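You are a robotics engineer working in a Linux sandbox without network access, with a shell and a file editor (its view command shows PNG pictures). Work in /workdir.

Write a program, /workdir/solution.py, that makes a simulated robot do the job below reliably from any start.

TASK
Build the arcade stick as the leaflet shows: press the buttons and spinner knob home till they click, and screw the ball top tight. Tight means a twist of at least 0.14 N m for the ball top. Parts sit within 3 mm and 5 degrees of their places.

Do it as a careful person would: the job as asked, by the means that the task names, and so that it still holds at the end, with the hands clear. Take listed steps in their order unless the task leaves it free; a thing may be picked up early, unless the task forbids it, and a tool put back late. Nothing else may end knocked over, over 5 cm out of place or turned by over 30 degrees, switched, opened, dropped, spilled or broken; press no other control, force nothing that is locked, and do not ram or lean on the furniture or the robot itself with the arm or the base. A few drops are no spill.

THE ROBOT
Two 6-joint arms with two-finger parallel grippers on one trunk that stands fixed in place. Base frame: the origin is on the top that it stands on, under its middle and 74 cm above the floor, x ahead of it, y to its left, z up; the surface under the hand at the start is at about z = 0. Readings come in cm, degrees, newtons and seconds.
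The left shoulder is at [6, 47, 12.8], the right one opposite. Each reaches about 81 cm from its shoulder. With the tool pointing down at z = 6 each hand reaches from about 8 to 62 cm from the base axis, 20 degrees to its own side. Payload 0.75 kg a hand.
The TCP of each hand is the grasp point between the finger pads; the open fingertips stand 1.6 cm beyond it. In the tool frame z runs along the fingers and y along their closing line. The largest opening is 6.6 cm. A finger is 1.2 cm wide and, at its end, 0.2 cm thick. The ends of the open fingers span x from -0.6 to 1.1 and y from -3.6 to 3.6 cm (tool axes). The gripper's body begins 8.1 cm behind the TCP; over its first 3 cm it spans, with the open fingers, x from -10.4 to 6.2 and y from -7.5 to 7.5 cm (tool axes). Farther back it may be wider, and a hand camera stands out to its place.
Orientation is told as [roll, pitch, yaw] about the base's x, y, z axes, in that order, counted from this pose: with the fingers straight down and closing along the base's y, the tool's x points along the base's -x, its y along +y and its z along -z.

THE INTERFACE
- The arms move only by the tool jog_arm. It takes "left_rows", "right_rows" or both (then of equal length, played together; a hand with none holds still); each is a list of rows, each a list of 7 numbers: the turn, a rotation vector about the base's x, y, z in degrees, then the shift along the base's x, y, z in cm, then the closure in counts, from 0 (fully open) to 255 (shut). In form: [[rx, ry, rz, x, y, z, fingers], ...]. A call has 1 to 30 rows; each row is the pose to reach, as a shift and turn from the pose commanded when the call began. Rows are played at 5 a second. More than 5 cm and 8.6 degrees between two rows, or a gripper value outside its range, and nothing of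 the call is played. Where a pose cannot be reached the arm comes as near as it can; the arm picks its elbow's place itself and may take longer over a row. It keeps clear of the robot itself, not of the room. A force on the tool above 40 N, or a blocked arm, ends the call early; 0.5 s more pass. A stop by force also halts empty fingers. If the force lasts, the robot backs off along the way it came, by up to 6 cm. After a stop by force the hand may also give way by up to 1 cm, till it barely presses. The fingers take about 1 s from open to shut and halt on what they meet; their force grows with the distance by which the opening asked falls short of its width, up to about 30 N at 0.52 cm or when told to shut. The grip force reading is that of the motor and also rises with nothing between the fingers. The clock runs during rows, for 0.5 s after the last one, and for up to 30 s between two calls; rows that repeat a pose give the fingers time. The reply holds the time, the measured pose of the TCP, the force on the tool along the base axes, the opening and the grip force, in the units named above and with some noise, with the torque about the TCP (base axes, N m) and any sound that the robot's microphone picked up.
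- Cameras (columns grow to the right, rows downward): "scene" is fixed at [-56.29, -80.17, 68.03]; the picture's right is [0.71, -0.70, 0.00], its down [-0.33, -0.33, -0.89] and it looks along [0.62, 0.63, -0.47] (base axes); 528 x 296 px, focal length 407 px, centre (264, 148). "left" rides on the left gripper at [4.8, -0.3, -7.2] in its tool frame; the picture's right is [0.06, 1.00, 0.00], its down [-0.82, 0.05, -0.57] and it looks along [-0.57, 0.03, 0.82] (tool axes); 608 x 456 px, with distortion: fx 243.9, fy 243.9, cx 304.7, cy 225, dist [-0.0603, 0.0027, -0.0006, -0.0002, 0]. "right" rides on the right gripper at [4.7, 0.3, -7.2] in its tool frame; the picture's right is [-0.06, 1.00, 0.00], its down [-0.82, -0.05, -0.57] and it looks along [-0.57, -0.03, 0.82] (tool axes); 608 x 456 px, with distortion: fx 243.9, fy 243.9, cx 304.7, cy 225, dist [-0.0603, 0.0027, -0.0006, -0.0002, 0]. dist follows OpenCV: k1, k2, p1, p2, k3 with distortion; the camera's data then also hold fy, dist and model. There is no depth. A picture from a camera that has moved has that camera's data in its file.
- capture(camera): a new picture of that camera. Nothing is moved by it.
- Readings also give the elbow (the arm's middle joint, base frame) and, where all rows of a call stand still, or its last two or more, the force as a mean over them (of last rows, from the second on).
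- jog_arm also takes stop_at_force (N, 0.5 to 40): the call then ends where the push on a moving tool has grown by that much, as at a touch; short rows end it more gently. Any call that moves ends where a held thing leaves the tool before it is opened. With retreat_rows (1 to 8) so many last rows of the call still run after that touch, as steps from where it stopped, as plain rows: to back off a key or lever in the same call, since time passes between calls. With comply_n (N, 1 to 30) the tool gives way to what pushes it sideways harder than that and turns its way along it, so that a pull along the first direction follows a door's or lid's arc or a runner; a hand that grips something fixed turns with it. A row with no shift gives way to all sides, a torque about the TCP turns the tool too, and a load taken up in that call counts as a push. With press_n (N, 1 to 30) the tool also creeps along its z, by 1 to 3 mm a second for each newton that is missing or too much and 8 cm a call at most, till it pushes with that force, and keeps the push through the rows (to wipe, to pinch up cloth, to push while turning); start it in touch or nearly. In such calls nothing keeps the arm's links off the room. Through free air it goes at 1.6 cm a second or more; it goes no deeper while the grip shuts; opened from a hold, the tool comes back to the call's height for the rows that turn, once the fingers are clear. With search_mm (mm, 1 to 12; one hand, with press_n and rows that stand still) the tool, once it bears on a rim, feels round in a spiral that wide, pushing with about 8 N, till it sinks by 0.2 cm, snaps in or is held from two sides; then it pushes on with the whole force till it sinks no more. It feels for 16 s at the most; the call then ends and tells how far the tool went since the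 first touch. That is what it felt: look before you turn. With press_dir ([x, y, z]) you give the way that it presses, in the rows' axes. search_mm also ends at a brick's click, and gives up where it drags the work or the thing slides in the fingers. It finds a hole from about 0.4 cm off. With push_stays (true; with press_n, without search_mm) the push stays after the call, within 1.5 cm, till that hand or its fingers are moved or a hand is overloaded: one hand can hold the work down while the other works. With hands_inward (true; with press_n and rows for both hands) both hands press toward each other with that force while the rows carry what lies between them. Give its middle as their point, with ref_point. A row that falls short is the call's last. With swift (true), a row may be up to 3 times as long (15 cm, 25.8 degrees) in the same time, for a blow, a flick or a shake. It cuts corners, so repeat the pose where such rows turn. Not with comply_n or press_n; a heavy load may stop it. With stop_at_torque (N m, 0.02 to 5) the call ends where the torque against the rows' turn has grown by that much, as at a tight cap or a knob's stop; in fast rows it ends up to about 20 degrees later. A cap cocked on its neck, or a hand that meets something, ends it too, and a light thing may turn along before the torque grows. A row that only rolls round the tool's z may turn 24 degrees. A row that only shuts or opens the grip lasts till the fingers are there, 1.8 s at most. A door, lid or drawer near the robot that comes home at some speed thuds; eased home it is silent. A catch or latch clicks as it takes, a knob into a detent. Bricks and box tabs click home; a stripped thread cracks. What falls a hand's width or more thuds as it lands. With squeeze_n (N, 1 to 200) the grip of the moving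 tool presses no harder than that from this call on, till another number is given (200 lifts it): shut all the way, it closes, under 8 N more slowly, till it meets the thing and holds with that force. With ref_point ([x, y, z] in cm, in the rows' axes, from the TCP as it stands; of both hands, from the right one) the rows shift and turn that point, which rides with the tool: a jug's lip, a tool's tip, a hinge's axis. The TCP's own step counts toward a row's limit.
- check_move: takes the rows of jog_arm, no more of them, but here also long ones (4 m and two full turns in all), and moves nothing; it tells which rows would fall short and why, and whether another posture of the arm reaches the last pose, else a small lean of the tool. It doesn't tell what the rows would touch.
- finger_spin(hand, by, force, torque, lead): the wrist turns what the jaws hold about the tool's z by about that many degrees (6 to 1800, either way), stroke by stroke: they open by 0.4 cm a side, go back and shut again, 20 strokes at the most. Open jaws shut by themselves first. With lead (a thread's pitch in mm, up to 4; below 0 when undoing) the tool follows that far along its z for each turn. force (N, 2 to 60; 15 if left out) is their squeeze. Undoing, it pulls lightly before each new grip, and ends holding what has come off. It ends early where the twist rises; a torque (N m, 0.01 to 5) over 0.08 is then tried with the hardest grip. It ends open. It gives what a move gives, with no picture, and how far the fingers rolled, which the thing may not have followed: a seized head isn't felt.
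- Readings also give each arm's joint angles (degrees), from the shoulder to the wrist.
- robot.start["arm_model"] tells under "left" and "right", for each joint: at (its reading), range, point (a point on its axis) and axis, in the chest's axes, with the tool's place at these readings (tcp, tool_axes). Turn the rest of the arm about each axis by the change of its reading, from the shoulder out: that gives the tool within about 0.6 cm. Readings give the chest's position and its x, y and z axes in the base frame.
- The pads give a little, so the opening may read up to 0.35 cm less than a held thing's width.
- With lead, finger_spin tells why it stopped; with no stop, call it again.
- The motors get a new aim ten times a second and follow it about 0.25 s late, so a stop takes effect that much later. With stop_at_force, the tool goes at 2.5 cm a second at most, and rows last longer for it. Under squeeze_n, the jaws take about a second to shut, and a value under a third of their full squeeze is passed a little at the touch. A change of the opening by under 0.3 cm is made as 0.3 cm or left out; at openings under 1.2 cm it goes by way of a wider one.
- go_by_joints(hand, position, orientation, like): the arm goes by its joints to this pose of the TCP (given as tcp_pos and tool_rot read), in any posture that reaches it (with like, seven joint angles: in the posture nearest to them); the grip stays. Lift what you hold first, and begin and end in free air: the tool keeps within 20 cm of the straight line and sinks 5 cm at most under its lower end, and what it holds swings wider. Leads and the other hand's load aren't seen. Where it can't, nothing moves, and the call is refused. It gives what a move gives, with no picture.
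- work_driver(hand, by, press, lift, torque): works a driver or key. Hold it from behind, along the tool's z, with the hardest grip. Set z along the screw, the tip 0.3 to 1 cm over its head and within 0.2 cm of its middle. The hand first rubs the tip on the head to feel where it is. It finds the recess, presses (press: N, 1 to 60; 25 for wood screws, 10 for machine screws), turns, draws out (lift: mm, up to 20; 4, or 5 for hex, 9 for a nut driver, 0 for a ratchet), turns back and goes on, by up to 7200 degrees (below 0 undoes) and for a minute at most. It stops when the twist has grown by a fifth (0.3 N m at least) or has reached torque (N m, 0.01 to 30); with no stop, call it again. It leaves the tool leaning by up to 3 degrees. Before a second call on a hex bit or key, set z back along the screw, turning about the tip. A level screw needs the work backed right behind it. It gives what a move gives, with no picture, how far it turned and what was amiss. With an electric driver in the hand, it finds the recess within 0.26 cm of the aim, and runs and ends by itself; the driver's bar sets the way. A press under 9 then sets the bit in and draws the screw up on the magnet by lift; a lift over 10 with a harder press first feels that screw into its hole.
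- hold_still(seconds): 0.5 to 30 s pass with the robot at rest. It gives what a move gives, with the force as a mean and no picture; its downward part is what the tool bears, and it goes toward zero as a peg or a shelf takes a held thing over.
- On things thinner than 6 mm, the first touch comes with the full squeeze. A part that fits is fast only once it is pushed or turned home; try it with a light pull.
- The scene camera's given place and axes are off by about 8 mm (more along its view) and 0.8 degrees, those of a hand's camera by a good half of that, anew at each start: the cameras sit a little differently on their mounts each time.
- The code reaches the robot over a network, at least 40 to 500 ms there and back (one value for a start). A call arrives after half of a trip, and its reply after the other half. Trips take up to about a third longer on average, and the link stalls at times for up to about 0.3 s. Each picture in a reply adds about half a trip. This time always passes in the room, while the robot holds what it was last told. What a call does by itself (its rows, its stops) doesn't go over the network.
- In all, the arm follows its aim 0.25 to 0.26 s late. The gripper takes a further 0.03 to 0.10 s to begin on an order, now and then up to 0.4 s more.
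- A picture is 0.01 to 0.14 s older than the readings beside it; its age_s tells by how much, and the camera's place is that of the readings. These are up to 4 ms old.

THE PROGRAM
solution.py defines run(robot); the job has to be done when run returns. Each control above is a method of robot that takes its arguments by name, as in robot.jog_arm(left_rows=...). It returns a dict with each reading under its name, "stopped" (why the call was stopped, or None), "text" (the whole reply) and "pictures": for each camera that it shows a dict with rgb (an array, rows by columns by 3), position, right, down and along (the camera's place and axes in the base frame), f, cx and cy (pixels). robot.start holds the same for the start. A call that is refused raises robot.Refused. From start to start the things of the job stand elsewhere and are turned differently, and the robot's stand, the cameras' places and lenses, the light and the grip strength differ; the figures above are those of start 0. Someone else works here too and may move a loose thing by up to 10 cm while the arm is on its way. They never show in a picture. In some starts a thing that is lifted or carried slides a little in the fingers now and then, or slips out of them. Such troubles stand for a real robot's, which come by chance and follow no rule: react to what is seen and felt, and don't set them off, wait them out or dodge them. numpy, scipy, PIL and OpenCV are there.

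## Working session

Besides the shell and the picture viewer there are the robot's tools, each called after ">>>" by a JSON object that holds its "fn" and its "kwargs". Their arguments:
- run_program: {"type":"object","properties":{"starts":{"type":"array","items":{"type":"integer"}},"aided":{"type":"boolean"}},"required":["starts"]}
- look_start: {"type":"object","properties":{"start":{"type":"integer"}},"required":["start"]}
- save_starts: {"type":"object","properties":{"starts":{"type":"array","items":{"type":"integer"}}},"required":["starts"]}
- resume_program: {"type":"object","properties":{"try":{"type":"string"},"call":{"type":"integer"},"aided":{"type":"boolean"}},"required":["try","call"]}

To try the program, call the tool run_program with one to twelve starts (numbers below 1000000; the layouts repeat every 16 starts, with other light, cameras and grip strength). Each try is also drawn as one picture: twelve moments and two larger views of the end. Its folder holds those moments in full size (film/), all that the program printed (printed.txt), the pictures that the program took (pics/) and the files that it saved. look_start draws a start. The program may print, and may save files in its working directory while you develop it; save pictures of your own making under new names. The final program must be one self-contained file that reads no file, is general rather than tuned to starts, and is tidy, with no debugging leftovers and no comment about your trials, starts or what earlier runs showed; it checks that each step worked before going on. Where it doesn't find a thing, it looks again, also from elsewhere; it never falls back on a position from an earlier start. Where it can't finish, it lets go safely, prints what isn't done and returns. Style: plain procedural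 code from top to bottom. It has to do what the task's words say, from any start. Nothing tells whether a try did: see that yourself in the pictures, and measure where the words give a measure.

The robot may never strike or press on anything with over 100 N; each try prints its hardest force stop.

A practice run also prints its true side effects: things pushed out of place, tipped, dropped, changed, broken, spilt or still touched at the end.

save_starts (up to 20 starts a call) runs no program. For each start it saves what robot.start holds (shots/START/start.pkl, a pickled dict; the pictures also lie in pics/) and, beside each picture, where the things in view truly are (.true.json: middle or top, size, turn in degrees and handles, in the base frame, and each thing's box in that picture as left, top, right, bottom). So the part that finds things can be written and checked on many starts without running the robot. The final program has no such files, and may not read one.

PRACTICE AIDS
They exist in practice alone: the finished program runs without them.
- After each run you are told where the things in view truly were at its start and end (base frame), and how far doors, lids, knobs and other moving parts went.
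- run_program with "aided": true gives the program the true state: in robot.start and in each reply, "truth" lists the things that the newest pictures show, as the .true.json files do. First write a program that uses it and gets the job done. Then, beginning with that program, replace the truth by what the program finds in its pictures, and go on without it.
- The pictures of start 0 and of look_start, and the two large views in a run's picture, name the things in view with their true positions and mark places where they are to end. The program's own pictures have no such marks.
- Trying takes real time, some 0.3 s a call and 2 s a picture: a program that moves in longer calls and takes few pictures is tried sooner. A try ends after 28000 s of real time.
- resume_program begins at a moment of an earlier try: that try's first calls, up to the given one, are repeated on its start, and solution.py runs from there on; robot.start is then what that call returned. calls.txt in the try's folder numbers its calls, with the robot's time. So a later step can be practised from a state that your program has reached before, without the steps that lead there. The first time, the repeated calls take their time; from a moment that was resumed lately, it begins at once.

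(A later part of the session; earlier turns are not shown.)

```bash
cd /workdir/dev; cat src/28_plan.py src/30_motion.py
```

```text
# ---------------------------------------------------------------- planning round the obstacles

def gripper_points(opening):
    """Balls that fill the gripper, as x, y, z in the tool frame and radius; those of the fingertips have none."""
    balls = []
    for back in (0, 0.4, 0.9, 1.6, 2.5, 3.6, 5, 6.5, 8):
        for x in np.linspace(-0.4 * back, 0.9 + 0.17 * back, 3):
            balls += [(x, side * (opening / 2 + 0.25 + 0.42 * back), 1.6 - back, 0.08 * back) for side in (-1, 1)]
    for x in np.linspace(-9.9, 5.7, 7):
        for y in np.linspace(-7, 7, 7):
            if abs(y) < 3 or abs(x) < 5:
                balls += [(x, y, z, 1.5) for z in (-9, -12)]
    return np.array(balls + [(5.5, y, -7.2, 2.2) for y in (-1.5, 1.5)] + [(0, 0, z, 5.5) for z in (-16, -20)])


def box_gap(T, points, half_length, half_width, top):
    x, y, z = np.moveaxis(apply(inverse(T), points), -1, 0)
    return np.max([np.abs(x) - half_length, np.abs(y) - half_width, z - top], 0)


def gaps(poses, balls, level, parts):
    """For each tool pose, its distance from each obstacle. The fingertips may come close to the level worked on."""
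    points = np.einsum('nij,kj->nki', poses[:, :3, :3], balls[:, :3]) + poses[:, None, :3, 3]
    tips = 1.2 * (balls[:, 3] < 0.1)
    solids = [points[..., 2] + tips * (level == 0), 71 - points[..., 0],
              box_gap(case_pose(), points, 16.3, 10.3, 0) + tips * (level == PANEL_Z)]
    if S['board'] is not None:
        solids.append(box_gap(S['board'], points, 9.5, 2.7, 1.2 if level == PEG_Z else 2.4) + tips * (level == PEG_Z))
    if S['leaflet'] is not None:
        x, y, z = np.moveaxis(apply(inverse(S['leaflet']), points), -1, 0)
        solids.append(np.max([z * np.cos(LEAFLET_LEAN) - x * np.sin(LEAFLET_LEAN), np.abs(y) - 21, z - 27], 0) - 0.5)
    columns = posts() + [(-1, 0, 3, 70)] + [(*S['shoulder'][hand][:2], 5, 17) for hand in HANDS]
    columns += [(*seat_pose('knob', 0)[:2, 3], 0.4, PANEL_Z + 1.5), (*seat_pose('ball', 0)[:2, 3], 0.5, PANEL_Z + 3.6)]
    for place, part in S['fitted'].items():
        home = seat_pose(place, SEATS[part['kind']]['home'])
        columns += [(*home[:2, 3], *np.max(piece, 0) + [0, home[2, 3]]) for piece in SHAPES[part['kind']][-2:]]
    for part in parts:
        radius = np.vstack(SHAPES[part['kind']])[:, 0].max() + (0.2 if part['pose'][2, 2] > 0.9 else 0.8)
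        columns.append((*middle_of(part)[:2], radius, 2 * middle_of(part)[2] - part['level'] + 0.2))
    low, high = points.min((0, 1)), points.max((0, 1))
    for x, y, radius, top in columns:
        if low[2] < top + 8 and np.all(np.abs(np.clip([x, y], low[:2], high[:2]) - [x, y]) < radius + 8):
            solids.append(np.maximum(np.hypot(points[..., 0] - x, points[..., 1] - y) - radius, points[..., 2] - top))
    return np.min(np.array(solids) - balls[:, 3], -1).T


def others(without=None):
    """The loose parts that are surely there."""
    return [part for part in S['parts'] if part is not without and part['votes'] > (0 if part['colour'] in HUES else 0.3)]


def room_at(points, level, parts):
    """How far it is sideways from points on a level to the nearest obstacle."""
    poses = np.array([frame(None, [x, y, 0]) for x, y in points[:, :2]])
    return np.delete(gaps(poses, np.zeros((1, 4)), None, parts), [0, 2] if level else [0], 1).min(1)


def strain(hand, poses):
    """For each tool pose, a cost that grows towards the limits of the arm and is endless beyond them."""
    upper, fore, palm = S['links']
    fingers = poses[:, :3, 2]
    reach = poses[:, :3, 3] - palm * fingers - S['shoulder'][hand]
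    span = np.linalg.norm(reach, axis=1)
    slope = np.arcsin(reach[:, 2] / span) - np.arccos(np.clip((fore ** 2 + span ** 2 - upper ** 2) / (2 * fore * span), -1, 1))
    outward = unit(reach * [1, 1, 0])
    forearm = outward * np.cos(slope)[:, None] + UP * np.sin(slope)[:, None]
    pitch = np.arccos(np.sum(forearm * fingers, 1))
    hinge = unit(np.cross(forearm, fingers))
    twist = np.arccos(np.clip(np.sum(hinge * np.cross(UP, outward), 1), -1, 1))
    roll = np.arccos(np.clip(np.sum(hinge * poses[:, :3, 1], 1), -1, 1))
    cost = np.maximum(span - 53, 0) ** 2 / 14 + np.maximum(20 - span, 0) ** 2 / 30 + 0.25 * roll ** 2 + twist ** 2
    away = np.linalg.norm((poses[:, :3, 3] - S['shoulder'][hand])[:, :2], axis=1)
    room = away - 14 - np.minimum(5.5 * roll, 4.5) - 6 * np.sum(fingers * outward, 1)
    room += 0.5 * np.maximum(poses[:, 2, 3] - 5, 0)
    cost += np.maximum(3 - room, 0) ** 2
    ok = (span < upper + fore - 1.29) & (room > 0) & (pitch > 14 * DEG) & (pitch < 119 * DEG)
    ok &= (roll < 150 * DEG) & (twist < 75 * DEG)
    return np.where(ok, cost, np.inf)


def costs_of(hand, poses, opening, level, without=None):
    """What each of some tool poses costs in strain, in nearness to obstacles and in likeness to one that failed."""
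    poses = np.array(poses)
    cost = np.maximum(strain(hand, poses), strain(hand, poses + frame(None, 5 * UP) - np.eye(4)))
    able = np.isfinite(cost)
    if able.any():
        gap = gaps(poses[able], gripper_points(opening), level, others(without))
        crowding = np.sum(3 * np.maximum(1.1 - gap, 0) ** 2 + 40 * np.maximum(0.1 - gap, 0), 1)
        cost[able] += np.where(gap.min(1) < -0.6, np.inf, crowding)
    for T in S['failed']:
        near = np.linalg.norm(poses[:, :3, 3] - T[:3, 3], axis=1) < 2.5
        cost += 4 * (near & (np.sum(poses[:, :3, :3] * T[:3, :3], (1, 2)) > 1 + 2 * np.cos(25 * DEG)))
    return cost


def holding_pose(part, R):
    """The tool's pose, with the axes R, for holding a part."""
    grip = GRIPS[part['kind']]
    T = frame(R, apply(part['pose'], [0, 0, grip['height']]) - R @ [0.25, 0, grip['depth']])
    lowest = apply(T, box_points([0, -grip['take'] / 2, 1.6], [0.9, grip['take'] / 2, 1.6], 2))[:, 2].min()
    floor = 0 if part['level'] == PEG_Z else part['level']
    return raised(T, max(floor + (-0.05 if part['kind'] == 'washer' else 0.15) - lowest, 0))


def lean_of(part):
    return angle_between(part['pose'][:3, 2], UP)


def best_hold(hand, part, leans, opening, without, yaw_step=10):
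    """The cost and the pose of the best way to hold an upright part with the tool leaning so.

    On the panel, the camera should face the panel's middle.
    """
    poses = np.array([holding_pose(part, attitude(yaw, *leans)) for yaw in np.arange(0, 360, yaw_step) * DEG])
    cost = costs_of(hand, poses, GRIPS[part['kind']][opening], part['level'], without)
    if part['level'] == PANEL_Z:
        cost += np.maximum(box_gap(case_pose(), poses[:, :3, 3] + 7 * poses[:, :3, 0], 11, 5, 99), 0) ** 2 / 30
    return cost.min(), poses[cost.argmin()]


def free_spots(part, hands):
    """Spots on the table and on the panel where these hands may set a part down, the best first: x, y, level, cost."""
    table = grid_of(np.arange(8, 50, 2.0), np.arange(-42, 43, 2.0), 0).reshape(-1, 3)
    panel = apply(case_pose(), grid_of(np.arange(-13, 13.1, 1.3), np.arange(-7.6, 7.7, 1.9), 0).reshape(-1, 3))
    holes = np.array([seat_pose(place, 0)[:3, 3] for place in HOLES])
    panel = panel[np.linalg.norm(panel[:, None] - holes, axis=-1).min(1) > 3.6]
    spots = []
    for points, level, least in ((table, 0, 3.5), (panel, PANEL_Z, 2.2)):
        room = room_at(points, level, others(part))
        cost = 0.1 * level + 0.2 * np.maximum(7 - room, 0) + 0.003 * np.linalg.norm(points - middle_of(part), axis=1)
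        spots += list(np.c_[points[:, :2], np.full(len(points), level), cost][room > least])
    spots = np.array(spots)
    radii = np.linalg.norm(spots[:, None, :2] - np.array([S['shoulder'][hand][:2] for hand in hands]), axis=-1)
    return spots[np.argsort(np.sum(np.maximum(np.abs(radii - 42) - 9, 0) ** 2, 1) / 14 + spots[:, 3])]


def set_at(part, spot, axis=UP):
    return dict(part, level=spot[2], pose=resting(part['kind'], spot[:3], axis, spot[2]))


def plan_carry(part, place):
    """How to bring an upright part to its place, or to a spot from which a hand can.

    Returns the hand, its pose for taking, its pose for putting, and the spot, which is None for the place itself.
    """
    goal = dict(part, level=PANEL_Z, pose=seat_pose(place, SEATS[part['kind']]['free']))
    ways = [(hand, (tilt * DEG, side * DEG)) for hand in HANDS for side in (0, -15, 15)
            for tilt in (0, 7, 14, 22, 30, 40, -12, -24)]
    square = [way for way in ways if way[1][1] == 0]
    takes = {way: best_hold(way[0], part, way[1], 'take', part) for way in ways}
    puts = {way: best_hold(way[0], goal, way[1], 'leave', part) for way in square}
    take_cost = {way: takes[way][0] + np.sum(np.square(np.array(way[1]) / [30, 10] / DEG)) for way in ways}
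    put_cost = {way: puts[way][0] + (way[1][0] / ((1 if place == 'ball' else 15) * DEG)) ** 2 for way in square}
    way = min(square, key=lambda way: take_cost[way] + put_cost[way])
    best = take_cost[way] + put_cost[way], (way[0], takes[way][1], puts[way][1], None)
    penalty = 50 if part['kind'] == 'washer' else 2
    if best[0] > min(take_cost.values()) + min(put_cost.values()) + penalty:
        firsts, seconds = (sorted(cost, key=cost.get)[:4] for cost in (take_cost, put_cost))
        for spot in free_spots(part, (firsts[0][0], seconds[0][0]))[:12]:
            holds = {way: best_hold(way[0], set_at(part, spot), way[1], 'take', part, 20) for way in set(firsts + seconds)}
            way = min(firsts, key=lambda way: take_cost[way] + holds[way][0])
            cost = take_cost[way] + holds[way][0] + min(holds[way][0] + put_cost[way] for way in seconds) + spot[3]
            if cost + penalty < best[0]:
                best = cost + penalty, (way[0], takes[way][1], holds[way][1], spot)
    S['cost'] = best[0]
    return best[1] if np.isfinite(best[0]) else None


def plan_turn(part):
    """How to turn a fallen part towards upright: it is taken with the tool tilted one way and set down with it
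    tilted the other way. Returns the same as plan_carry.
    """
    axis, lean = part['pose'][:3, 2], lean_of(part)
    enough = 0 if lean < 110 * DEG else lean / 2 if part['kind'] == 'ball' else 90 * DEG
    yaws = np.arctan2(axis[1], axis[0]) + np.arange(0, 360, 30 if lean > 165 * DEG else 180) * DEG
    tilts = np.arange(-42, 50, 7) * DEG
    opening = GRIPS[part['kind']]['take']
    best = (np.inf, None)
    for hand in HANDS:
        takes = np.array([holding_pose(part, attitude(yaw, tilt)) for yaw in yaws for tilt in tilts])
        take_cost = costs_of(hand, takes, opening, part['level'], part)
        if np.isinf(take_cost.min()):
            continue
        in_tool = takes[:, :3, :3].transpose(0, 2, 1) @ axis
        left = np.arccos(np.clip(in_tool @ np.array([attitude(0, tilt)[2] for tilt in tilts]).T, -1, 1))
        turn_cost = take_cost[:, None] + (np.maximum(left - enough, 0) / (8 * DEG)) ** 2
        spots = free_spots(part, (hand,))
        for spot in spots[spots[:, 2] == 0][:40:5]:
            puts = [best_hold(hand, set_at(part, spot), (tilt, 0), 'take', part, 30) for tilt in tilts]
            cost = turn_cost + [put[0] for put in puts] + spot[3]
            take, put = np.unravel_index(cost.argmin(), cost.shape)
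            if cost.min() < best[0]:
                best = cost.min(), (hand, takes[take], puts[put][1], spot)
    S['cost'] = best[0]
    return best[1]


# ---------------------------------------------------------------- moving

def call(control, **arguments):
    try:
        S['reply'] = getattr(S['robot'], control)(**arguments)
    except S['robot'].Refused:
        return dict(S['reply'], stopped='refused')
    S['heard'] += ' '.join(line for line in S['reply']['text'].split('\n') if 'heard' in line)
    return S['reply']


def play(hand, reads, **options):
    """Moves through poses, given as they should read, passing over any out of reach. Tells whether it got to the last."""
    reads, start, skipped = list(reads), read_pose(hand), 0
    while reads:
        rows = [[*map(float, rotvec(T[:3, :3] @ start[:3, :3].T) / DEG), *map(float, T[:3, 3] - start[:3, 3]),
                 S['grip'][hand]] for T in reads[:30]]
        reply = call('jog_arm', **{hand + '_rows': rows}, **options)
        if reply['stopped']:
            return False
        short = re.search(r'out of reach.*?row (\d+)', reply['text'])
        if not short:
            start, reads = reads[len(rows) - 1], reads[len(rows):]
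            continue
        start, reads, skipped = read_pose(hand), reads[int(short[1]):], skipped + 1
        if not reads or skipped > 10:
            return False
        reads[:1] = line(start, reads[0], 4)
    return True


def stay(hand, rows, **options):
    return play(hand, [read_pose(hand)] * rows, **options)


def line(a, b, step):
    """Poses on the straight way from a to b."""
    rotation, shift = rotvec(b[:3, :3] @ a[:3, :3].T), b[:3, 3] - a[:3, 3]
    count = int(max(norm(shift) / step, norm(rotation) / (6 * DEG))) + 1
    return [frame(turn(rotation * k) @ a[:3, :3], a[:3, 3] + shift * k) for k in np.arange(1, count + 1) / count]


def nudge(hand, shift, rotation=(0, 0, 0), step=0.6, **options):
    read = read_pose(hand)
    return play(hand, line(read, frame(turn(rotation) @ read[:3, :3], read[:3, 3] + shift), step), **options)


def lower(hand, T, heights):
    """Comes down on the pose T in steps, which keeps the joints' friction on one side."""
    for height in heights:
        now = tool_pose(hand)
        shift, rotation = T[:3, 3] + height * UP - now[:3, 3], rotvec(T[:3, :3] @ now[:3, :3].T)
        shift[2] = min(shift[2], -0.08)
        if not nudge(hand, shift, rotation * (norm(rotation) > 0.7 * DEG)):
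            return False
    return True


def rise(hand, height):
    goal = tool_pose(hand)[2, 3] + height
    for _ in range(4):
        missing = goal - tool_pose(hand)[2, 3]
        if missing < 0.5:
            break
        nudge(hand, (missing + 0.5) * UP)


def push_way(hand):
    """The way to press in so that the soft joints give a force straight down."""
    T = read_pose(hand)
    axes, points = joint_axes(hand, T)
    J = np.cross(axes, T[:3, 3] + 1.6 * T[:3, 2] - points)
    return [*map(float, unit(unit(J.T @ (J @ -UP / STIFFNESS)) - 0.5 * UP))]


def want_opening(hand, opening):
    S['grip'][hand] = int(np.clip(round((6.6 - opening) * 38.4), 0, 255))


def set_grip(hand, opening):
    want_opening(hand, opening)
    return stay(hand, 6)


def look(hand):
    return make_view(hand, S['robot'].capture(camera=hand)['pictures'][hand])


def bearing(hand, point):
    reach = np.asarray(point)[:2] - S['shoulder'][hand][:2]
    return np.arctan2(reach[1], reach[0])


def attitude(yaw, tilt=0.0, side=0.0):
    """The tool's axes with its camera behind it as seen along yaw, the fingers pointing ahead by tilt and aside."""
    return spin(yaw) @ turn([side, -tilt, 0]) @ DOWN


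def polar(hand, T):
    """A pose as seen from the shoulder: bearing, radius, height, roll of the wrist and lean of the tool."""
    azimuth = bearing(hand, T[:3, 3])
    R = spin(-azimuth) @ T[:3, :3]
    lean = swing(-UP, R[:, 2])
    upright = lean.T @ R @ DOWN
    return np.r_[azimuth, norm((T[:3, 3] - S['shoulder'][hand])[:2]), T[2, 3],
                 np.arctan2(upright[1, 0], upright[0, 0]), rotvec(lean)[:2]]


def pose_at(hand, q):
    place = S['shoulder'][hand] * [1, 1, 0] + [q[1] * np.cos(q[0]), q[1] * np.sin(q[0]), q[2]]
    return frame(spin(q[0]) @ turn([q[4], q[5], 0]) @ spin(q[3]) @ DOWN, place)


def within_reach(hand, T):
    """A pose drawn towards the shoulder as far as the arm's length asks."""
    upper, fore, palm = S['links']
    reach = T[:3, 3] - palm * T[:3, 2] - S['shoulder'][hand]
    most = np.sqrt(max((upper + fore - 1.3) ** 2 - reach[2] ** 2, 1))
    return shifted(T, -max(norm(reach[:2]) - most, 0) * unit(reach * [1, 1, 0]))


def arc(hand, corners):
    """Poses on the way round the shoulder through some polar poses, with a short rest at each."""
    poses = []
    for a, b in zip(corners, corners[1:]):
        d = np.abs(b - a)
        count = int(np.ceil(max(norm([d[0] * max(a[1], b[1]), d[1], d[2]]) / 3.2,
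                                (abs(b[0] + b[3] - a[0] - a[3]) + norm(d[4:]) + 0.5 * d[0]) / (7 * DEG))))
        poses += [pose_at(hand, a + (b - a) * min(k / count, 1)) for k in range(1, count + 2) if count]
    return [within_reach(hand, T) for T in poses]


def route(hand, goal):
    """The lowest way to a pose that keeps the gripper and what it holds clear of everything."""
    balls = gripper_points(max(S['reply'][hand + '_opening'], 6.6 - S['grip'][hand] / 38.4))
    if S['held'][hand]:
        balls = np.vstack([balls, [*apply(S['held'][hand]['grip'], [0, 0, 1.2]), 1.9]])
    first, last = polar(hand, tool_pose(hand)), polar(hand, goal)
    best = (np.inf, None)
    for radius in (99, 44, 32):
        for height in np.arange(min(first[2], last[2]), 31, 2) if min(first[2], last[2]) < 31 else [31]:
            ends = [np.r_[q[:2], max(q[2], height), q[3:]] for q in (first, last)]
            inner = [np.r_[q[0], min(q[1], radius), q[2:]] for q in ends]
            cruise = np.array(arc(hand, [ends[0], *inner, ends[1]]) or [goal])
            gap = gaps(cruise, balls, None, others()).min()
            cost = 4 * max(2.5 - gap, 0) ** 2 + 0.1 * height + 0.02 * len(cruise)
            cost += 20 * np.isinf(strain(hand, cruise)).mean()
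            if cost < best[0]:
                best = cost, [first, ends[0], *inner, ends[1], last]
            if gap > 2.5:
                break
    return arc(hand, best[1]) or [goal]


def move(hand, goal):
    """Brings a hand to a pose in free air. Tells whether it got there."""
    if not play(hand, [read_of(hand, T) for T in route(hand, goal)]):
        return False
    return norm(tool_pose(hand)[:3, 3] - goal[:3, 3]) < 3


def travel(hand, goal):
    """Moves a hand after the other has made room."""
    if S['busy'] != hand:
        park(S['busy'])
    S['busy'] = hand
    return move(hand, goal)


def park(hand):
    move(hand, pose_at(hand, [0, 30, 24, 0, 0, 0]))
```

```bash
cd /workdir/dev; cat src/40_look.py src/50_work.py
```

```text
# ---------------------------------------------------------------- looking round

def tour(round_number):
    """Pictures from above all of the table. Each round takes them from slightly other places."""
    views = []
    aside = (0, -12, 10)[round_number % 3]
    for hand, side in zip(HANDS, (1, -1)):
        want_opening(hand, 6.6)
        for azimuth, radius, height, roll, tilt in SURVEY:
            travel(hand, pose_at(hand, [side * (azimuth + aside) * DEG, radius, height, side * roll * DEG, 0, -tilt * DEG]))
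            views.append(look(hand))
    return views


def calibrate(views):
    """Finds the case in a tour's pictures and learns the arms' errors from it. Tells whether it was found."""
    for hand in HANDS:
        for view in [view for view in views if view['hand'] == hand][:4]:
            see_fingers(view)
    central = sorted(views, key=lambda view: norm(on_level(view, np.array([304, 100]), PANEL_Z)[:2] - [30, 0]))
    for view in central[:10]:
        match, where = find_case(view)
        if match > 0.55:
            place_case(where)
            if see_case(view):
                break
    else:
        return False
    caught, used = {view['hand']}, {view['time']}
    for view in central + central:
        if view['time'] not in used:
            forget_local_error(view['hand'], view['read'])
            if see_case(view) if view['hand'] in caught else catch_case(view):
                caught.add(view['hand'])
                used.add(view['time'])
    for hand in HANDS:
        forget_local_error(hand, frame())
    return True


def survey(round_number):
    """Finds the case, the leaflet, the loose parts and the peg board anew. Tells whether the case was found."""
    views = tour(round_number)
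    S['doubts'] = 0
    if not calibrate(views):
        return False
    match, leaflet = find_leaflet([view for k, view in enumerate(views) if k % len(SURVEY) in (3, 4)])
    if match > 0.5:
        S['leaflet'] = leaflet
    S['parts'] = []
    for view in views:
        note_parts(view, (0, PANEL_Z) if round_number else (0,))
    washers = [part for part in S['parts'] if part['kind'] == 'washer' and part['level'] == PEG_Z]
    if washers and S['board'] is None:
        S['board'] = find_board(views, max(washers, key=lambda part: part['match'])['pose'])
    return True


def keep_case_in_sight(view):
    """Checks the case's place with a picture, allowing for its having slid a little."""
    if see_case(view, 0.6) is not False:
        return True
    before = S['P'].copy()
    doubt_case(0.7, 2 * DEG)
    if see_case(view):
        return True
    S['P'] = before
    S['doubts'] += 1
    return False


def choose(kind, colour, place):
    """The loose part that is most likely the one asked for."""
    def doubt(part):
        way = norm(middle_of(part) - seat_pose(place, 0)[:3, 3])
        return ((part['kind'] != kind) - min(part['votes'], 0.6) - 0.3 * (part['level'] == PANEL_Z)
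                + 0.002 * way + 0.2 * part['tries'])
    return min((part for part in S['parts'] if alike(part['colour'], colour)
                and (part['kind'] == kind or part['scale'] < CLOSE)), key=doubt, default=None)


def look_near(hand, point, colour):
    """Looks from higher up round a point at which a part went missing, until one of its colour turns up."""
    known = [part for part in S['parts'] if alike(part['colour'], colour) and part['votes'] > 0.2]
    want_opening(hand, 6.6)
    radius = norm(point[:2] - S['shoulder'][hand][:2])
    for back, roll in ((6, 0), (2, 60), (2, -60), (14, 0)):
        travel(hand, pose_at(hand, [bearing(hand, point), np.clip(radius - back, 18, 48), 20, roll * DEG, 0, 0]))
        view = look(hand)
        see_case(view)
        note_parts(view, (0, PANEL_Z))
        if any(alike(part['colour'], colour) and part['votes'] > 0.2 and all(apart(part, old) > 2 for old in known)
               for part in S['parts']):
            return


# ---------------------------------------------------------------- taking and putting down

def is_holding(hand):
    part = S['held'][hand]
    return part is not None and S['grip'][hand] > 250 and S['reply'][hand + '_opening'] > 0.5 * GRIPS[part['kind']]['width']


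def is_lying(part):
    return FALLEN < lean_of(part) < 165 * DEG


def held_pose(hand):
    return tool_pose(hand) @ S['held'][hand]['grip']


def see_held(hand, sunk=False):
    """Measures how the held part sits in the fingers. Returns the picture with the part masked, or None."""
    part, view = S['held'][hand], look(hand)
    whole = np.full_like(view['free'], 255)
    to_camera = inverse(mount(hand))
    shape, guess = part, part['guess']
    if sunk:
        shape, guess = dict(part, sunk=PANEL_Z - held_pose(hand)[2, 3]), part['grip']
    trials = [(0, 0, (0.02, 0.03, 0.02, 0.15, 0.1, 0.1)), (0.1, 0, (0.05, 0.25, 0.05, 0.3, 0.15, 0.4))]
    if part['kind'] in CREASES:
        trials += [(0.07, pitch, (0.03, 0.06, 0.02, 0.18, 0.1, 0.15)) for pitch in (0.13, -0.13, 0.3, -0.3, 0.5, -0.5)]
    fits = []
    for handicap, pitch, doubts in trials:
        start = shifted(frame(turn([0, pitch, 0])) @ shifted(guess, -PADS), PADS)
        T, _, share = fit_part(view, to_camera @ start, spread_in(shifted(start, -PADS), doubts), shape, whole)
        fits.append((share - handicap, T))
    share, T = max(fits, key=lambda fit: fit[0])
    S['shares'] = fits[0][0], share
    if share < 0.42 or not is_holding(hand):
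        return None
    part['grip'] = mount(hand) @ T
    if T is not fits[0][1] and not sunk:
        part['guess'] = part['grip']
    for _, pixels in hulls_of(view, T, shape):
        paint(view['free'], pixels, 0)
    return view


def see_underside(hand):
    """Shows the held ball to the other hand's camera to see where its hole is. Tells whether it may be as thought."""
    ball, side = S['held'][hand], 1 if hand == 'left' else -1
    other, viewing = HANDS[side > 0], attitude(side * 90 * DEG, 54 * DEG)
    shown = frame(attitude(-side * 90 * DEG, 62 * DEG), [22, 0, 30])
    want_opening(other, 6.6)
    travel(hand, shown)
    move(other, frame(viewing, apply(shown, [0, 0, 16]) - viewing @ mount(other)[:3, 3]))
    view = look(other)
    camera, pose = camera_pose(view), held_pose(hand)
    T, _, share = fit_part(view, inverse(camera) @ pose, np.diag(np.square([0.001] * 3 + [0.7] * 3)), ball, view['free'])
    if S['ball axis'] is not None:
        S['ball axis'] = pose[:3, 2]
    if share > 0.4:
        see_hole(view, dict(ball, pose=camera @ T))
    park(other)
    if S['ball axis'] is None:
        return False
    change = swing(UP, pose[:3, :3].T @ S['ball axis'])
    ball['grip'] = ball['guess'] = ball['grip'] @ frame(change, 1.55 * (UP - change @ UP))
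    return norm(rotvec(change)) < 8 * DEG


def pick_up(hand, part, T):
    """Takes a part with the tool's axes as in T, after a close look. Tells whether it is in the hand."""
    kind = part['kind']
    want_opening(hand, GRIPS[kind]['take'])
    if not travel(hand, raised(T, 5)):
        S['failed'].append(T)
        return False
    view = look(hand)
    see_case(view)
    note_parts(view, {0, PANEL_Z if part['level'] == PANEL_Z else 0})
    found = min((other for other in S['parts'] if alike(other['colour'], part['colour']) and other['time'] == view['time']),
                key=lambda other: apart(other, part), default=None)
    if found is None or apart(found, part) > 2:
        S['parts'] = [other for other in S['parts'] if apart(other, part) > 1 or not alike(other['colour'], part['colour'])]
        if found is None or apart(found, part) > 11:
            look_near(hand, middle_of(part), part['colour'])
        return False
    seen = taken_as(found, kind)
    if (found['kind'] != kind or angle_between(seen['pose'][:3, 2], part['pose'][:3, 2]) > 20 * DEG
            or is_lying(seen) != is_lying(part)):
        return False
    veer = swing(*(other['pose'][:3, 2] * [1, 1, 0] for other in (part, seen))) if is_lying(part) else np.eye(3)
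    T = holding_pose(seen, veer @ T[:3, :3])
    if not (lower(hand, T, (3, 1.6, 0.7, 0.3, 0)) and set_grip(hand, 0)
            and abs(S['reply'][hand + '_opening'] - GRIPS[kind]['width']) < 0.4):
        S['failed'].append(T)
        found['tries'] += 1
        set_grip(hand, GRIPS[kind]['take'])
        rise(hand, 4)
        return False
    grip = inverse(tool_pose(hand)) @ seen['pose']
    grip[1, 3] -= apply(grip, [0, 0, GRIPS[kind]['height']])[1]
    forget(found)
    S['held'][hand] = dict(seen, grip=grip, guess=grip)
    rise(hand, 3)
    return is_holding(hand)


def let_go(hand, opening, level):
    """Opens the fingers and notes the part as loose where it is."""
    part = dict(S['held'][hand], pose=held_pose(hand), level=level, votes=1.0, scale=6)
    if lean_of(part) < (FALLEN if part['kind'] in ('ball', 'sleeve') else 33 * DEG):
        part['pose'] = resting(part['kind'], middle_of(part), UP, level)
    if part['kind'] == 'ball':
        S['ball axis'] = None if S['ball axis'] is None else part['pose'][:3, 2]
        S['ball guess'] = tool_pose(hand)[:3, 1]
    set_grip(hand, opening)
    S['held'][hand] = None
    S['parts'].append(part)
    return part


def set_down(hand, R, spot):
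    """Puts the held part on a free spot."""
    part = S['held'][hand]

    def aim():
        turned = R @ part['grip'][:3, :3]
        return frame(R, resting(part['kind'], spot[:3], turned[:, 2], spot[2])[:3, 3] - R @ part['grip'][:3, 3])
    if not travel(hand, raised(aim(), 3.5)):
        S['failed'].append(aim())
        return
    view = see_held(hand)
    if view:
        see_case(view)
    if is_holding(hand):
        lower(hand, aim(), (2, 1, 0.5, 0.2, -0.1))
        let_go(hand, GRIPS[part['kind']]['take'], spot[2])
        rise(hand, 4)


# ---------------------------------------------------------------- fitting

def height_and_miss(pose, place):
    """How high a part's foot is over the panel, and how far it is off the axis of its place."""
    away = pose[:3, 3] - seat_pose(place, 0)[:3, 3]
    return away[2], norm(away[:2])


def enter(hand, place, R):
    """Sets the held part into or onto its seat. Tells whether it went in straight."""
    part = S['held'][hand]
    seat, gripped = SEATS[part['kind']], GRIPS[part['kind']]['height']

    def aim():
        # A press drifts away from the shoulder, so the aim lies a little towards it.
        mouth = seat_pose(place, seat['mouth'])[:3, 3]
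        upright = swing(R @ part['grip'][:3, 2], UP) @ R
        return frame(upright, mouth - upright @ part['grip'][:3, 3] - spin(bearing(hand, mouth)) @ [0.06, 0, 0])

    def watch(sunk=False):
        view = see_held(hand, sunk)
        return view is not None and keep_case_in_sight(view) and is_clear()

    def is_clear():
        gap = gaps(aim()[None], gripper_points(S['reply'][hand + '_opening']), PANEL_Z, others())
        return gap.min() > -0.6 and angle_between(R @ part['grip'][:3, 2], UP) < 25 * DEG
    if not (is_clear() and travel(hand, raised(aim(), 3)) and watch() and lower(hand, aim(), (1.8, 1.0))
            and watch() and lower(hand, aim(), (0.6, 0.35))):
        return False
    for _ in range(5):
        lower(hand, aim(), (0.2,))
        away = held_pose(hand)[:3, 3] - (aim() @ part['grip'])[:3, 3]
        if away[2] < -0.25 or (away[2] < 0.28 and norm(away[:2]) < 0.07):
            break
    stay(hand, 12, press_n=3)
    height, miss = height_and_miss(held_pose(hand), place)
    if height > seat['entered'] - 0.1 and miss < 0.28:
        stay(hand, 3, press_n=4, search_mm=3)
    doubt_case(0.1, 0.3 * DEG)
    if not watch(sunk=True):
        return False
    height, miss = height_and_miss(held_pose(hand) @ frame(None, gripped * UP), place)
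    S['entered'] = height - gripped, miss, angle_between(held_pose(hand)[:3, 2], UP) / DEG
    return height - gripped < seat['entered'] and miss < 0.4


def see_seated(hand, part, place):
    """Looks at a part that was let go at its place. Returns its foot's height, or None if it is not there."""
    view = look(hand)
    seat = SEATS[part['kind']]
    whole = view['free'].copy()
    expected = seat['free' if part['kind'] in CLICKING else 'home']
    shape = dict(part, sunk=-expected)
    for _, pixels in hulls_of(view, inverse(camera_pose(view)) @ seat_pose(place, expected), shape):
        paint(view['free'], pixels, 0)
    keep_case_in_sight(view)
    guess, camera = seat_pose(place, expected), camera_pose(view)
    spread = np.diag(np.square([0.03, 0.03, 0.001, 0.04, 0.04, 0.3]))
    T, _, share = fit_part(view, inverse(camera) @ guess, spread, shape, whole)
    height, miss = height_and_miss(camera @ T, place)
    S['seated'] = height - seat['home'], miss, share
    return height if share > 0.5 and miss < 0.3 else None


def press_home(hand, part, place, R):
    """Presses a button or the knob with the shut fingertips until it clicks. Tells whether it did."""
    set_grip(hand, 0)
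    top = seat_pose(place, SEATS[part['kind']]['free'] + SHAPES[part['kind']][-1][-1][1])[:3, 3]
    lower(hand, frame(R, top - R @ [0.45, 0, 1.6]), (1.6, 0.8, 0.3, 0))
    way = push_way(hand)
    for force in (8, 14, 20, 25, 30, 30):
        if 'snap' in S['heard']:
            break
        stay(hand, 7, press_n=force, press_dir=way)
    stay(hand, 6, press_n=1, press_dir=way)
    doubt_case(0.15, 0.4 * DEG)
    rise(hand, 3)
    set_grip(hand, 4.8)
    return 'snap' in S['heard']


def spin_ball(hand, part, way):
    """Screws the ball top on or off, stroke by stroke, setting the open hand back on its middle in between.

    Returns after how many degrees the twist rose, or None if it never did.
    """
    for turned in range(0, 2100, STROKE):
        reply = call('finger_spin', hand=hand, by=way * STROKE, force=15, torque=TIGHT, lead=way * PITCH)
        why = reply['stopped'] or ''
        want_opening(hand, GRIPS['ball']['leave'])
        if 'torque asked' in why:
            return turned
        if 'nothing' in why:
            break
        now = tool_pose(hand)
        goal = holding_pose(dict(part, pose=seat_pose('ball', SEATS['ball']['free'])), swing(now[:3, 2], -UP) @ now[:3, :3])
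        goal = shifted(goal, 0.2 * goal[:3, 0])
        if norm(goal[:3, 3] - now[:3, 3]) > 0.3 or angle_between(now[:3, 2], -UP) > 2.5 * DEG:
            stay(hand, 3)
            rise(hand, goal[2, 3] + 1.2 - now[2, 3])
            lower(hand, goal, (0.8, 0.4, 0.15))
    return None


def take_back(hand, part, T):
    """Takes a part that did not go home out of its seat again. T is where the tool let it go."""
    want_opening(hand, GRIPS[part['kind']]['leave'])
    if travel(hand, raised(T, 3.5)) and lower(hand, T, (2, 1, 0.4, 0)):
        if part['kind'] != 'ball' or spin_ball(hand, part, -1) is None:
            set_grip(hand, 0)
    S['held'][hand] = part
    rise(hand, 3)


def install(hand, place, R):
    """Fits the held part. Tells whether it is home."""
    part = S['held'][hand]
    kind = part['kind']
    S['heard'] = ''
    part['tries'] += 1
    for _ in range(4):
        if enter(hand, place, R):
            break
        if not is_holding(hand):
            return False
        rise(hand, 3)
    else:
        S['upset'].add((kind, part['colour']))
        return False
    release = tool_pose(hand)
    fast = kind != 'ball' or (spin_ball(hand, part, 1) or 0) > 720
    forget(let_go(hand, GRIPS[kind]['leave'], PANEL_Z))
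    rise(hand, 3.5)
    height = see_seated(hand, part, place)
    if kind in CLICKING and height is not None:
        fast = press_home(hand, part, place, R) or press_home(hand, part, place, R)
        height = SEATS[kind]['home']
    if not fast or height is None or height > SEATS[kind]['home'] + 0.3:
        take_back(hand, part, release)
        return False
    S['fitted'][place] = part
    S['doubts'] = 0
    return True


def free_hand(hand):
    """Puts down what the hand still holds, or looks for what it has lost. Tells whether the hand is empty."""
    part = S['held'][hand]
    if part and is_holding(hand):
        side, back, _ = rotvec(swing(DOWN @ part['grip'][:3, 2], UP))
        leans = np.clip(-back, -42 * DEG, 48 * DEG), np.clip(side, -14 * DEG, 14 * DEG)
        spots = free_spots(dict(part, pose=held_pose(hand)), (hand,))[:200:4]
        holds = [(*best_hold(hand, set_at(part, spot), leans, 'take', None, 20), spot) for spot in spots]
        for cost, T, spot in sorted(holds, key=lambda hold: max(hold[0], 3)):
            if np.isfinite(cost) and is_holding(hand):
                set_down(hand, T[:3, :3], spot)
    if S['held'][hand] and not is_holding(hand):
        S['held'][hand] = None
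        S['upset'].add((part['kind'], part['colour']))
        if part['kind'] == 'ball':
            S['ball axis'] = None
        look_near(hand, tool_pose(hand)[:3, 3], part['colour'])
    return S['held'][hand] is None


def do_step(kind, colour, place):
    """Fetches and fits one part, trying anew from wherever things stand after a setback."""
    surveys = 0
    for _ in range(40):
        part = choose(kind, colour, place)
        part = part and taken_as(part, kind)
        plan = part and (plan_turn(part) if lean_of(part) > FALLEN else plan_carry(part, place))
        if not plan or S['doubts'] > 2:
            surveys += 1
            if surveys > 3:
                return False
            survey(surveys)
            continue
        hand, take, put, spot = plan
        if pick_up(hand, part, take) and (kind != 'ball' or see_underside(hand)):
            if spot is not None:
                set_down(hand, put[:3, :3], spot)
            elif install(hand, place, put[:3, :3]):
                return True
            else:
                S['failed'].append(put)
        if not free_hand(hand):
            return False
    return False


def run(robot):
    set_up(robot)
    for hand in HANDS:
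        azimuth, radius, height, *turns = polar(hand, read_pose(hand))
        play(hand, line(read_pose(hand), pose_at(hand, [azimuth, min(radius, 40), max(height, 27), *turns]), 3))
    steps = list(STEPS)
    if survey(0) or survey(1):
        while steps and do_step(*steps[0]):
            steps.pop(0)
    park(S['busy'])
    for kind, colour, place in steps:
        print('Not done:', colour, kind, 'at', place)
```

```bash
cd /workdir/dev; cat mk.sh devlog.py ed.py sm sy res.py; cat t46.py; cat ik.py
```

```text
#!/bin/bash
cd /workdir/dev; cat src/*.py "$@" devlog.py > ../solution.py; python -m py_compile ../solution.py
# ---- development logging (not part of the final program)
import pickle, traceback, time, copy
LOG = []
def say(*a):
    with open('say.txt', 'a') as f: print(*a, file=f)
def snapshot(): return copy.deepcopy({k: S[k] for k in S if k not in ('robot', 'reply')})
class Logged:
    def __init__(self, robot):
        self.robot, self.start, self.Refused, self.n = robot, robot.start, robot.Refused, 0
        self.keep('start', {}, robot.start)
    def keep(self, name, kw, r):
        pics = {c: dict(p, rgb=cv2.imencode('.jpg', p['rgb'], [1, 97, cv2.IMWRITE_JPEG_SAMPLING_FACTOR, cv2.IMWRITE_JPEG_SAMPLING_FACTOR_444])[1]) for c, p in (r.get('pictures') or {}).items()}
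        LOG.append((name, kw, {k: v for k, v in r.items() if k != 'pictures'}, pics, pickle.dumps(snapshot()) if name == 'capture' else None))
        extra = [l[:200] for l in r['text'].split('\n') if l and not l.startswith(('left_', 'right_', 'chest', 'time_s', 'truth', 'left ', 'right '))]
        if extra and name not in ('capture', 'start'): say('      ', len(LOG) - 1, name, {k: v for k, v in kw.items() if 'rows' not in k and k != 'press_dir'}, *extra)
    def __getattr__(self, name):
        def f(**kw):
            r = getattr(self.robot, name)(**kw); self.n += 1
            self.keep(name, kw, r)
            return r
        return f
def show(h, tag=''):
    r = S['reply']
    say(len(LOG) - 1, tag, 't', r['time_s'], np.round(tool_pose(h)[:3, 3], 2), 'F', r[h + '_contact_force'], 'open', r[h + '_opening'])
def truth(name=''):
    src = [l for l in LOG if l[2].get('truth')]
    return [t for t in src[-1][2]['truth'] if name in t['name']] if src else []
def near(p):
    c = sorted([t for t in truth() if t['size'][0] < 5], key=lambda t: norm(np.array(t['centre'][:2]) - p[:2]))
    return (c[0]['name'][:5], c[0]['centre'], c[0]['tilt']) if c else ''
def brief(p): return p and '%s %s %s L%g up%.2f m%.2f s%.0f v%.1f' % (p['colour'], p['kind'], np.round(middle_of(p), 1), p['level'], p['pose'][2, 2], p['match'], p['scale'], p['votes'])
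def trace(name, text):
    f = globals()[name]
    def g(*a, **k):
        r = f(*a, **k); t = text(r, *a)
        if t is not None: say(len(LOG) - 1, '%.0fs' % S['reply']['time_s'], name, *t)
        return r
    globals()[name] = g
def tilt_of(T): return round(np.arcsin(-T[2, 0]) / DEG)
trace('survey', lambda r, n: [r, S['x'][48:] * [1, 1, 1 / DEG], None if S['leaflet'] is None else S['leaflet'][:2, 3], None if S['board'] is None else S['board'][:2, 3], *['\n    ' + brief(p) for p in S['parts']]])
trace('choose', lambda r, *a: [a, brief(r)])
for _n in ('plan_carry', 'plan_turn'): trace(_n, lambda r, *a: [r and (r[0], 'tilt', tilt_of(r[1]), tilt_of(r[2]), 'side', round(r[1][2, 1], 1), 'roll', round(polar(r[0], r[1])[3] / DEG), round(polar(r[0], r[2])[3] / DEG), r[3]), round(S['cost'], 1)])
trace('see_hole', lambda r, v, b: [S['ball axis'], round(float(b['dark']), 2)])
trace('see_underside', lambda r, h: [r, S['held'][h]['grip'][:3, 2], 'lean %.0f' % (angle_between(held_pose(h)[:3, 2], UP) / DEG), truth('ball') and truth('ball')[0]['tilt']])
trace('pick_up', lambda r, h, p, T: ['OK' if r else 'FAIL', S['reply'][h + '_opening'], brief(S['held'][h]), near(middle_of(p))])
trace('see_held', lambda r, h, *a: ['ok' if r else 'FAIL', np.array(S['shares']), apply(S['held'][h]['grip'], [0, 0, GRIPS[S['held'][h]['kind']]['height']]), 'lean %.1f' % (angle_between(held_pose(h)[:3, 2], UP) / DEG), near(tool_pose(h)[:3, 3])])
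trace('keep_case_in_sight', lambda r, v: None if r and 'agree' in v and v['agree'][1] > .8 * v['agree'][0] else ['ok' if r else 'FAIL', v.get('agree')])
trace('enter', lambda r, *a: ['OK' if r else 'FAIL', np.array(S.pop('entered', 0))])
trace('see_seated', lambda r, h, p, pl: ['OK' if r is not None else 'FAIL', np.array(S['seated']), near(seat_pose(pl, 0)[:3, 3])])
trace('travel', lambda r, h, T: None if r else ['FAIL', h, T[:3, 3], tool_pose(h)[:3, 3]])
trace('press_home', lambda r, *a: ['OK' if r else 'FAIL'])
trace('look_near', lambda r, *a: [a])
trace('do_step', lambda r, *a: ['=====', 'OK' if r else 'FAIL', a])
_run = run
if 'SNAP' in globals():
    def _run(robot):
        st, reply = pickle.loads(__import__('base64').b64decode(SNAP))
        S.update({'ball axis': UP, 'ball guess': np.array([1.0, 0, 0])}, upset=set(), doubts=0, failed=[]); S.update(st); S.update(robot=robot, reply=reply); [p.setdefault('tries', 0) for p in S['parts'] + [x for x in S['held'].values() if x]]
        if 'resumed' in globals(): resumed()
        else:
            for step in STEPS:
                if step[2] not in S['fitted'] and not do_step(*step): break
        park(S['busy'])
def run(robot):
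    np.set_printoptions(precision=2, suppress=True, linewidth=200, legacy='1.25')
    try: _run(Logged(robot))
    except Exception: say(traceback.format_exc()); print(traceback.format_exc()[-600:])
    pickle.dump(LOG, open('log.pkl', 'wb'))
def sub(f, a, b):
    import glob
    f=glob.glob('/workdir/dev/src/'+f+'*')[0]
    s=open(f).read(); assert s.count(a)==1,(f,s.count(a),a); open(f,'w').write(s.replace(a,b))
def cut(f, a, b, new):
    import glob
    f=glob.glob('/workdir/dev/src/'+f+'*')[0]
    s=open(f).read(); i=s.index(a); j=s.index(b,i) if b else len(s); open(f,'w').write(s[:i]+new+s[j:])
#!/bin/bash
# sm prefix : one line per run, then the unusual lines
for d in /workdir/runs/$1*; do r=$(basename $d)
echo "## $r ok=$(grep -c '===== OK' $d/say.txt) surveys=$(grep -c ' survey ' $d/say.txt) pickfail=$(grep -c 'pick_up FAIL' $d/say.txt) enterfail=$(grep -c 'enter FAIL' $d/say.txt) turns=$(grep -c plan_turn $d/say.txt)"
/workdir/dev/sy $r 0 99999 ${2:-130} | grep -E 'FAIL|left the tool|leant|Error|thud|look_near|force on|blocked|plan_turn|None inf|refus|short|crack' | grep -v 'keep_case_in_sight ok' | head -${3:-14}
done
#!/bin/bash
# sy run from to : compact log
grep -v '^    [a-z]' /workdir/runs/$1/say.txt | awk -v a=${2:-0} -v b=${3:-99999} '{n=$1+0; if(n>=a&&n<=b||n==0)print}' | sed 's/  */ /g; s/the [a-z]* tool went since the first touch/went/; s/stopped in row [0-9]* ([a-z]* hand)/stop/; s/jog_arm //; s/ [0-9]*s / /' | tr -d "'" | cut -c1-${4:-150}
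import sys,pickle,base64,os
L=pickle.load(open(f'/workdir/runs/{sys.argv[1]}/log.pkl','rb'));n=int(sys.argv[2]);assert L[n][0]=='capture',[k for k in range(n-9,n+9) if L[k][0]=='capture']
k=n
while 'left_tcp_pos' not in L[k][2] or L[k][0]=='capture': k-=1
st=pickle.loads(L[n][4]);print(st['held'],len(st['fitted']))
open('/tmp/snap.py','w').write('SNAP = %r\n'%base64.b64encode(pickle.dumps((st,L[k][2]))))
os.system('/workdir/dev/mk.sh /tmp/snap.py '+' '.join(sys.argv[3:]))
from t24 import *
run='026_start54';ims=[];good=0;tot=0
for n in caps(run,553,712):
    v=at(run,n);see_case(v);S['upset']={('knob','grey')};c=np.array([31.6,6.4,7.2]);vis=is_set(v['free'],pixels_of(v,c+ring(1.8,0,8))).all();hit=None
    for level in(0,PANEL_Z):
      for px,col in seeds(v,panel_mask(v) if level else table_mask(v),level):
        if col[0]!='white': continue
        p=identify(v,px,col,level)
        if p and level and norm((middle_of(p)-c)[:2])<2: hit=p;print('  true',n,brief(p),p['pose'][:3,2],is_likely(v,p))
        elif p and is_likely(v,p):
            print(len(ims),n,brief(p));im=draw(v,inverse(camera_pose(v))@p['pose'],'knob',140,2.6);cv2.putText(im,'%d %.2f'%(len(ims),p['match']),(2,14),0,.5,(255,255,0));ims.append(im)
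    if vis and not hit: print('  noseed',n)
if ims: sheet(ims[:40],10)
from load import *
def getlog(run): 
    L=pickle.load(open(f'/workdir/runs/{run}/log.pkl','rb'))
    for l in L:
        for p in l[3].values(): p['rgb']=cv2.imdecode(p['rgb'],1)
    return L
def start_of(L): return dict(L[0][2],pictures=L[0][3])
def joints(hand,T):
    axes,pts=joint_axes(hand,T);sh,el,wr=pts[0],pts[2],pts[3];side=axes[1];out=np.cross(side,UP)
    def ang(a,b,ax): return np.arctan2(np.cross(a,b)@ax,a@b)
    return np.array([np.arctan2(out[1],out[0]),ang(UP,el-sh,side),ang(el-sh,wr-el,side),ang(side,axes[4],axes[3]),ang(axes[3],T[:3,2],axes[4]),ang(axes[4],T[:3,1],T[:3,2])])
def views(run):
    L=getlog(run);fake(start_of(L));V={}
    for n,(name,kw,r,p,st) in enumerate(L):
        if name=='capture':
            S['x'],S['P']=st['x'].copy(),st['P'].copy();h=kw['camera'];v=make_view(h,p[h]);v['x'],v['P']=st['x'].copy(),st['P'].copy();v['truth']=r.get('truth');v['reply']=S['reply'];V[n]=v
        elif name!='start' and 'time_s' in r and 'left_tcp_pos' in r: S['reply']=r
    return V
def use(v): S['x'],S['P']=v['x'].copy(),v['P'].copy();S['reply']=v['reply']
def draw(v,T,kind,size=360,w=None,extra=None):
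    pts,_=outline(v,T,dict(kind=kind));px=project(v,apply(T,pts));c=(px.max(0)+px.min(0))/2;k=(w or 1.3)*np.ptp(px,axis=0).max()/2;s=size/2/k
    M=np.array([[s,0,size/2-s*c[0]],[0,s,size/2-s*c[1]]]);im=cv2.warpAffine(v['rgb'],M,(size,size),flags=cv2.INTER_CUBIC);im=(255*(im/255)**.65).astype(np.uint8)
    for q in px: cv2.circle(im,tuple(int(a*16) for a in M@[*q,1]),16,(0,255,0),-1,cv2.LINE_AA,4)
    if extra is not None:
        for q in extra: cv2.circle(im,tuple(int(a*16) for a in M@[*q,1]),16,(255,0,255),-1,cv2.LINE_AA,4)
    return im
survey_=survey
def survey(run,verbose=False):
    L=getlog(run);fake(start_of(L));V=[];tr={}
    for n,(name,kw,r,p,st) in enumerate(L):
        for t in r.get('truth') or []: tr[(t['name'],*t['centre'])]=t
        if name=='capture' and kw['camera']!='scene':
            v=make_view(kw['camera'],p[kw['camera']]);V.append(v);v['n']=n
            if len(V)%8==1: v['fingers']=see_fingers(v)
        elif 'left_tcp_pos' in r: S['reply']=r
    best=max((find_case(v)+(i,) for i,v in enumerate(V) if i%8 in(4,5)),key=lambda a:a[0])
    S['x'][48:]=best[1];doubt_case(3,.1);order=[best[2]]+[i for i in range(len(V)) if i!=best[2]]
    ok={}
    for i in order+order:
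        if not ok.get(i): forget_local_error(V[i]['hand'],V[i]['read']);ok[i]=see_case(V[i])
    for h in HANDS: S['x'][SLOT[h]][18:]=0
    if verbose: print(run,round(best[0],2),''.join('x' if ok[i] else '.' for i in range(len(V))),[v['fingers'] for v in V if 'fingers' in v],S['x'][48:]*[1,1,1/DEG],[(t['centre'],t['yaw']) for t in tr.values() if 'case' in t['name'] or 'leaf' in t['name']])
    return V,list(tr.values())
_L={}
def rlog(run):
    if run not in _L: _L.clear();_L[run]=pickle.load(open(f'/workdir/runs/{run}/log.pkl','rb'))
    return _L[run]
def at(run,n):
    """State and view at the last capture up to log entry n."""
    L=rlog(run)
    while L[n][0]!='capture': n-=1
    S.clear();S.update({'ball axis':UP},upset=set(),doubts=0,failed=[]);S.update(pickle.loads(L[n][4]));k=n
    while 'left_tcp_pos' not in L[k][2] or L[k][0]=='capture': k-=1
    S['reply']=L[k][2];h=L[n][1]['camera'];p=dict(L[n][3][h]);p['rgb']=cv2.imdecode(p['rgb'],1)
    v=make_view(h,p);v['n']=n;v['truth']=L[n][2].get('truth');return v
def caps(run,a=0,b=10**9): return [n for n,l in enumerate(rlog(run)) if l[0]=='capture' and a<=n<=b]
def brief(p): return p and '%s %s %s L%g up%.2f m%.2f s%.0f' % (p['colour'], p['kind'], np.round(middle_of(p), 1), p['level'], p['pose'][2, 2], p['match'], p['scale'])
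def overlay(v,parts=()):
    im=(255*(v['rgb']/255)**.7).astype(np.uint8)
    for p in parts:
        T=inverse(camera_pose(v))@p['pose']
        for q in project(v,apply(T,outline(v,T,p)[0])): cv2.circle(im,tuple(int(a) for a in q),1,(0,255,0),-1)
    cv2.putText(im,str(v.get('n')),(5,20),0,.7,(255,255,0),2);return im
def pics(run,ns,cols=4,scale=.6): sheet([overlay(at(run,n)) for n in ns],cols,scale=scale)
def resurvey(run,first=0):
    ns=caps(run,first)[:2*len(SURVEY)];V=[at(run,n) for n in ns];at(run,ns[-1])
    import ik;ik.tour=lambda r:V;ik.survey_.__globals__['tour']=lambda r:V
    return V,survey_(0)
def dump(run,a,b):
    L=rlog(run)
    for n in range(a,b):
        name,kw,r=L[n][:3]
        h='left' if 'left_rows' in kw else 'right'
        if name=='jog_arm': print(n,len(kw[h+'_rows']),np.array(kw[h+'_rows'][-1]).round(1),r[h+'_tcp_pos'],r[h+'_tool_rot'],r[h+'_contact_force'],r[h+'_opening'],(r['stopped'] or '')[:30])
```

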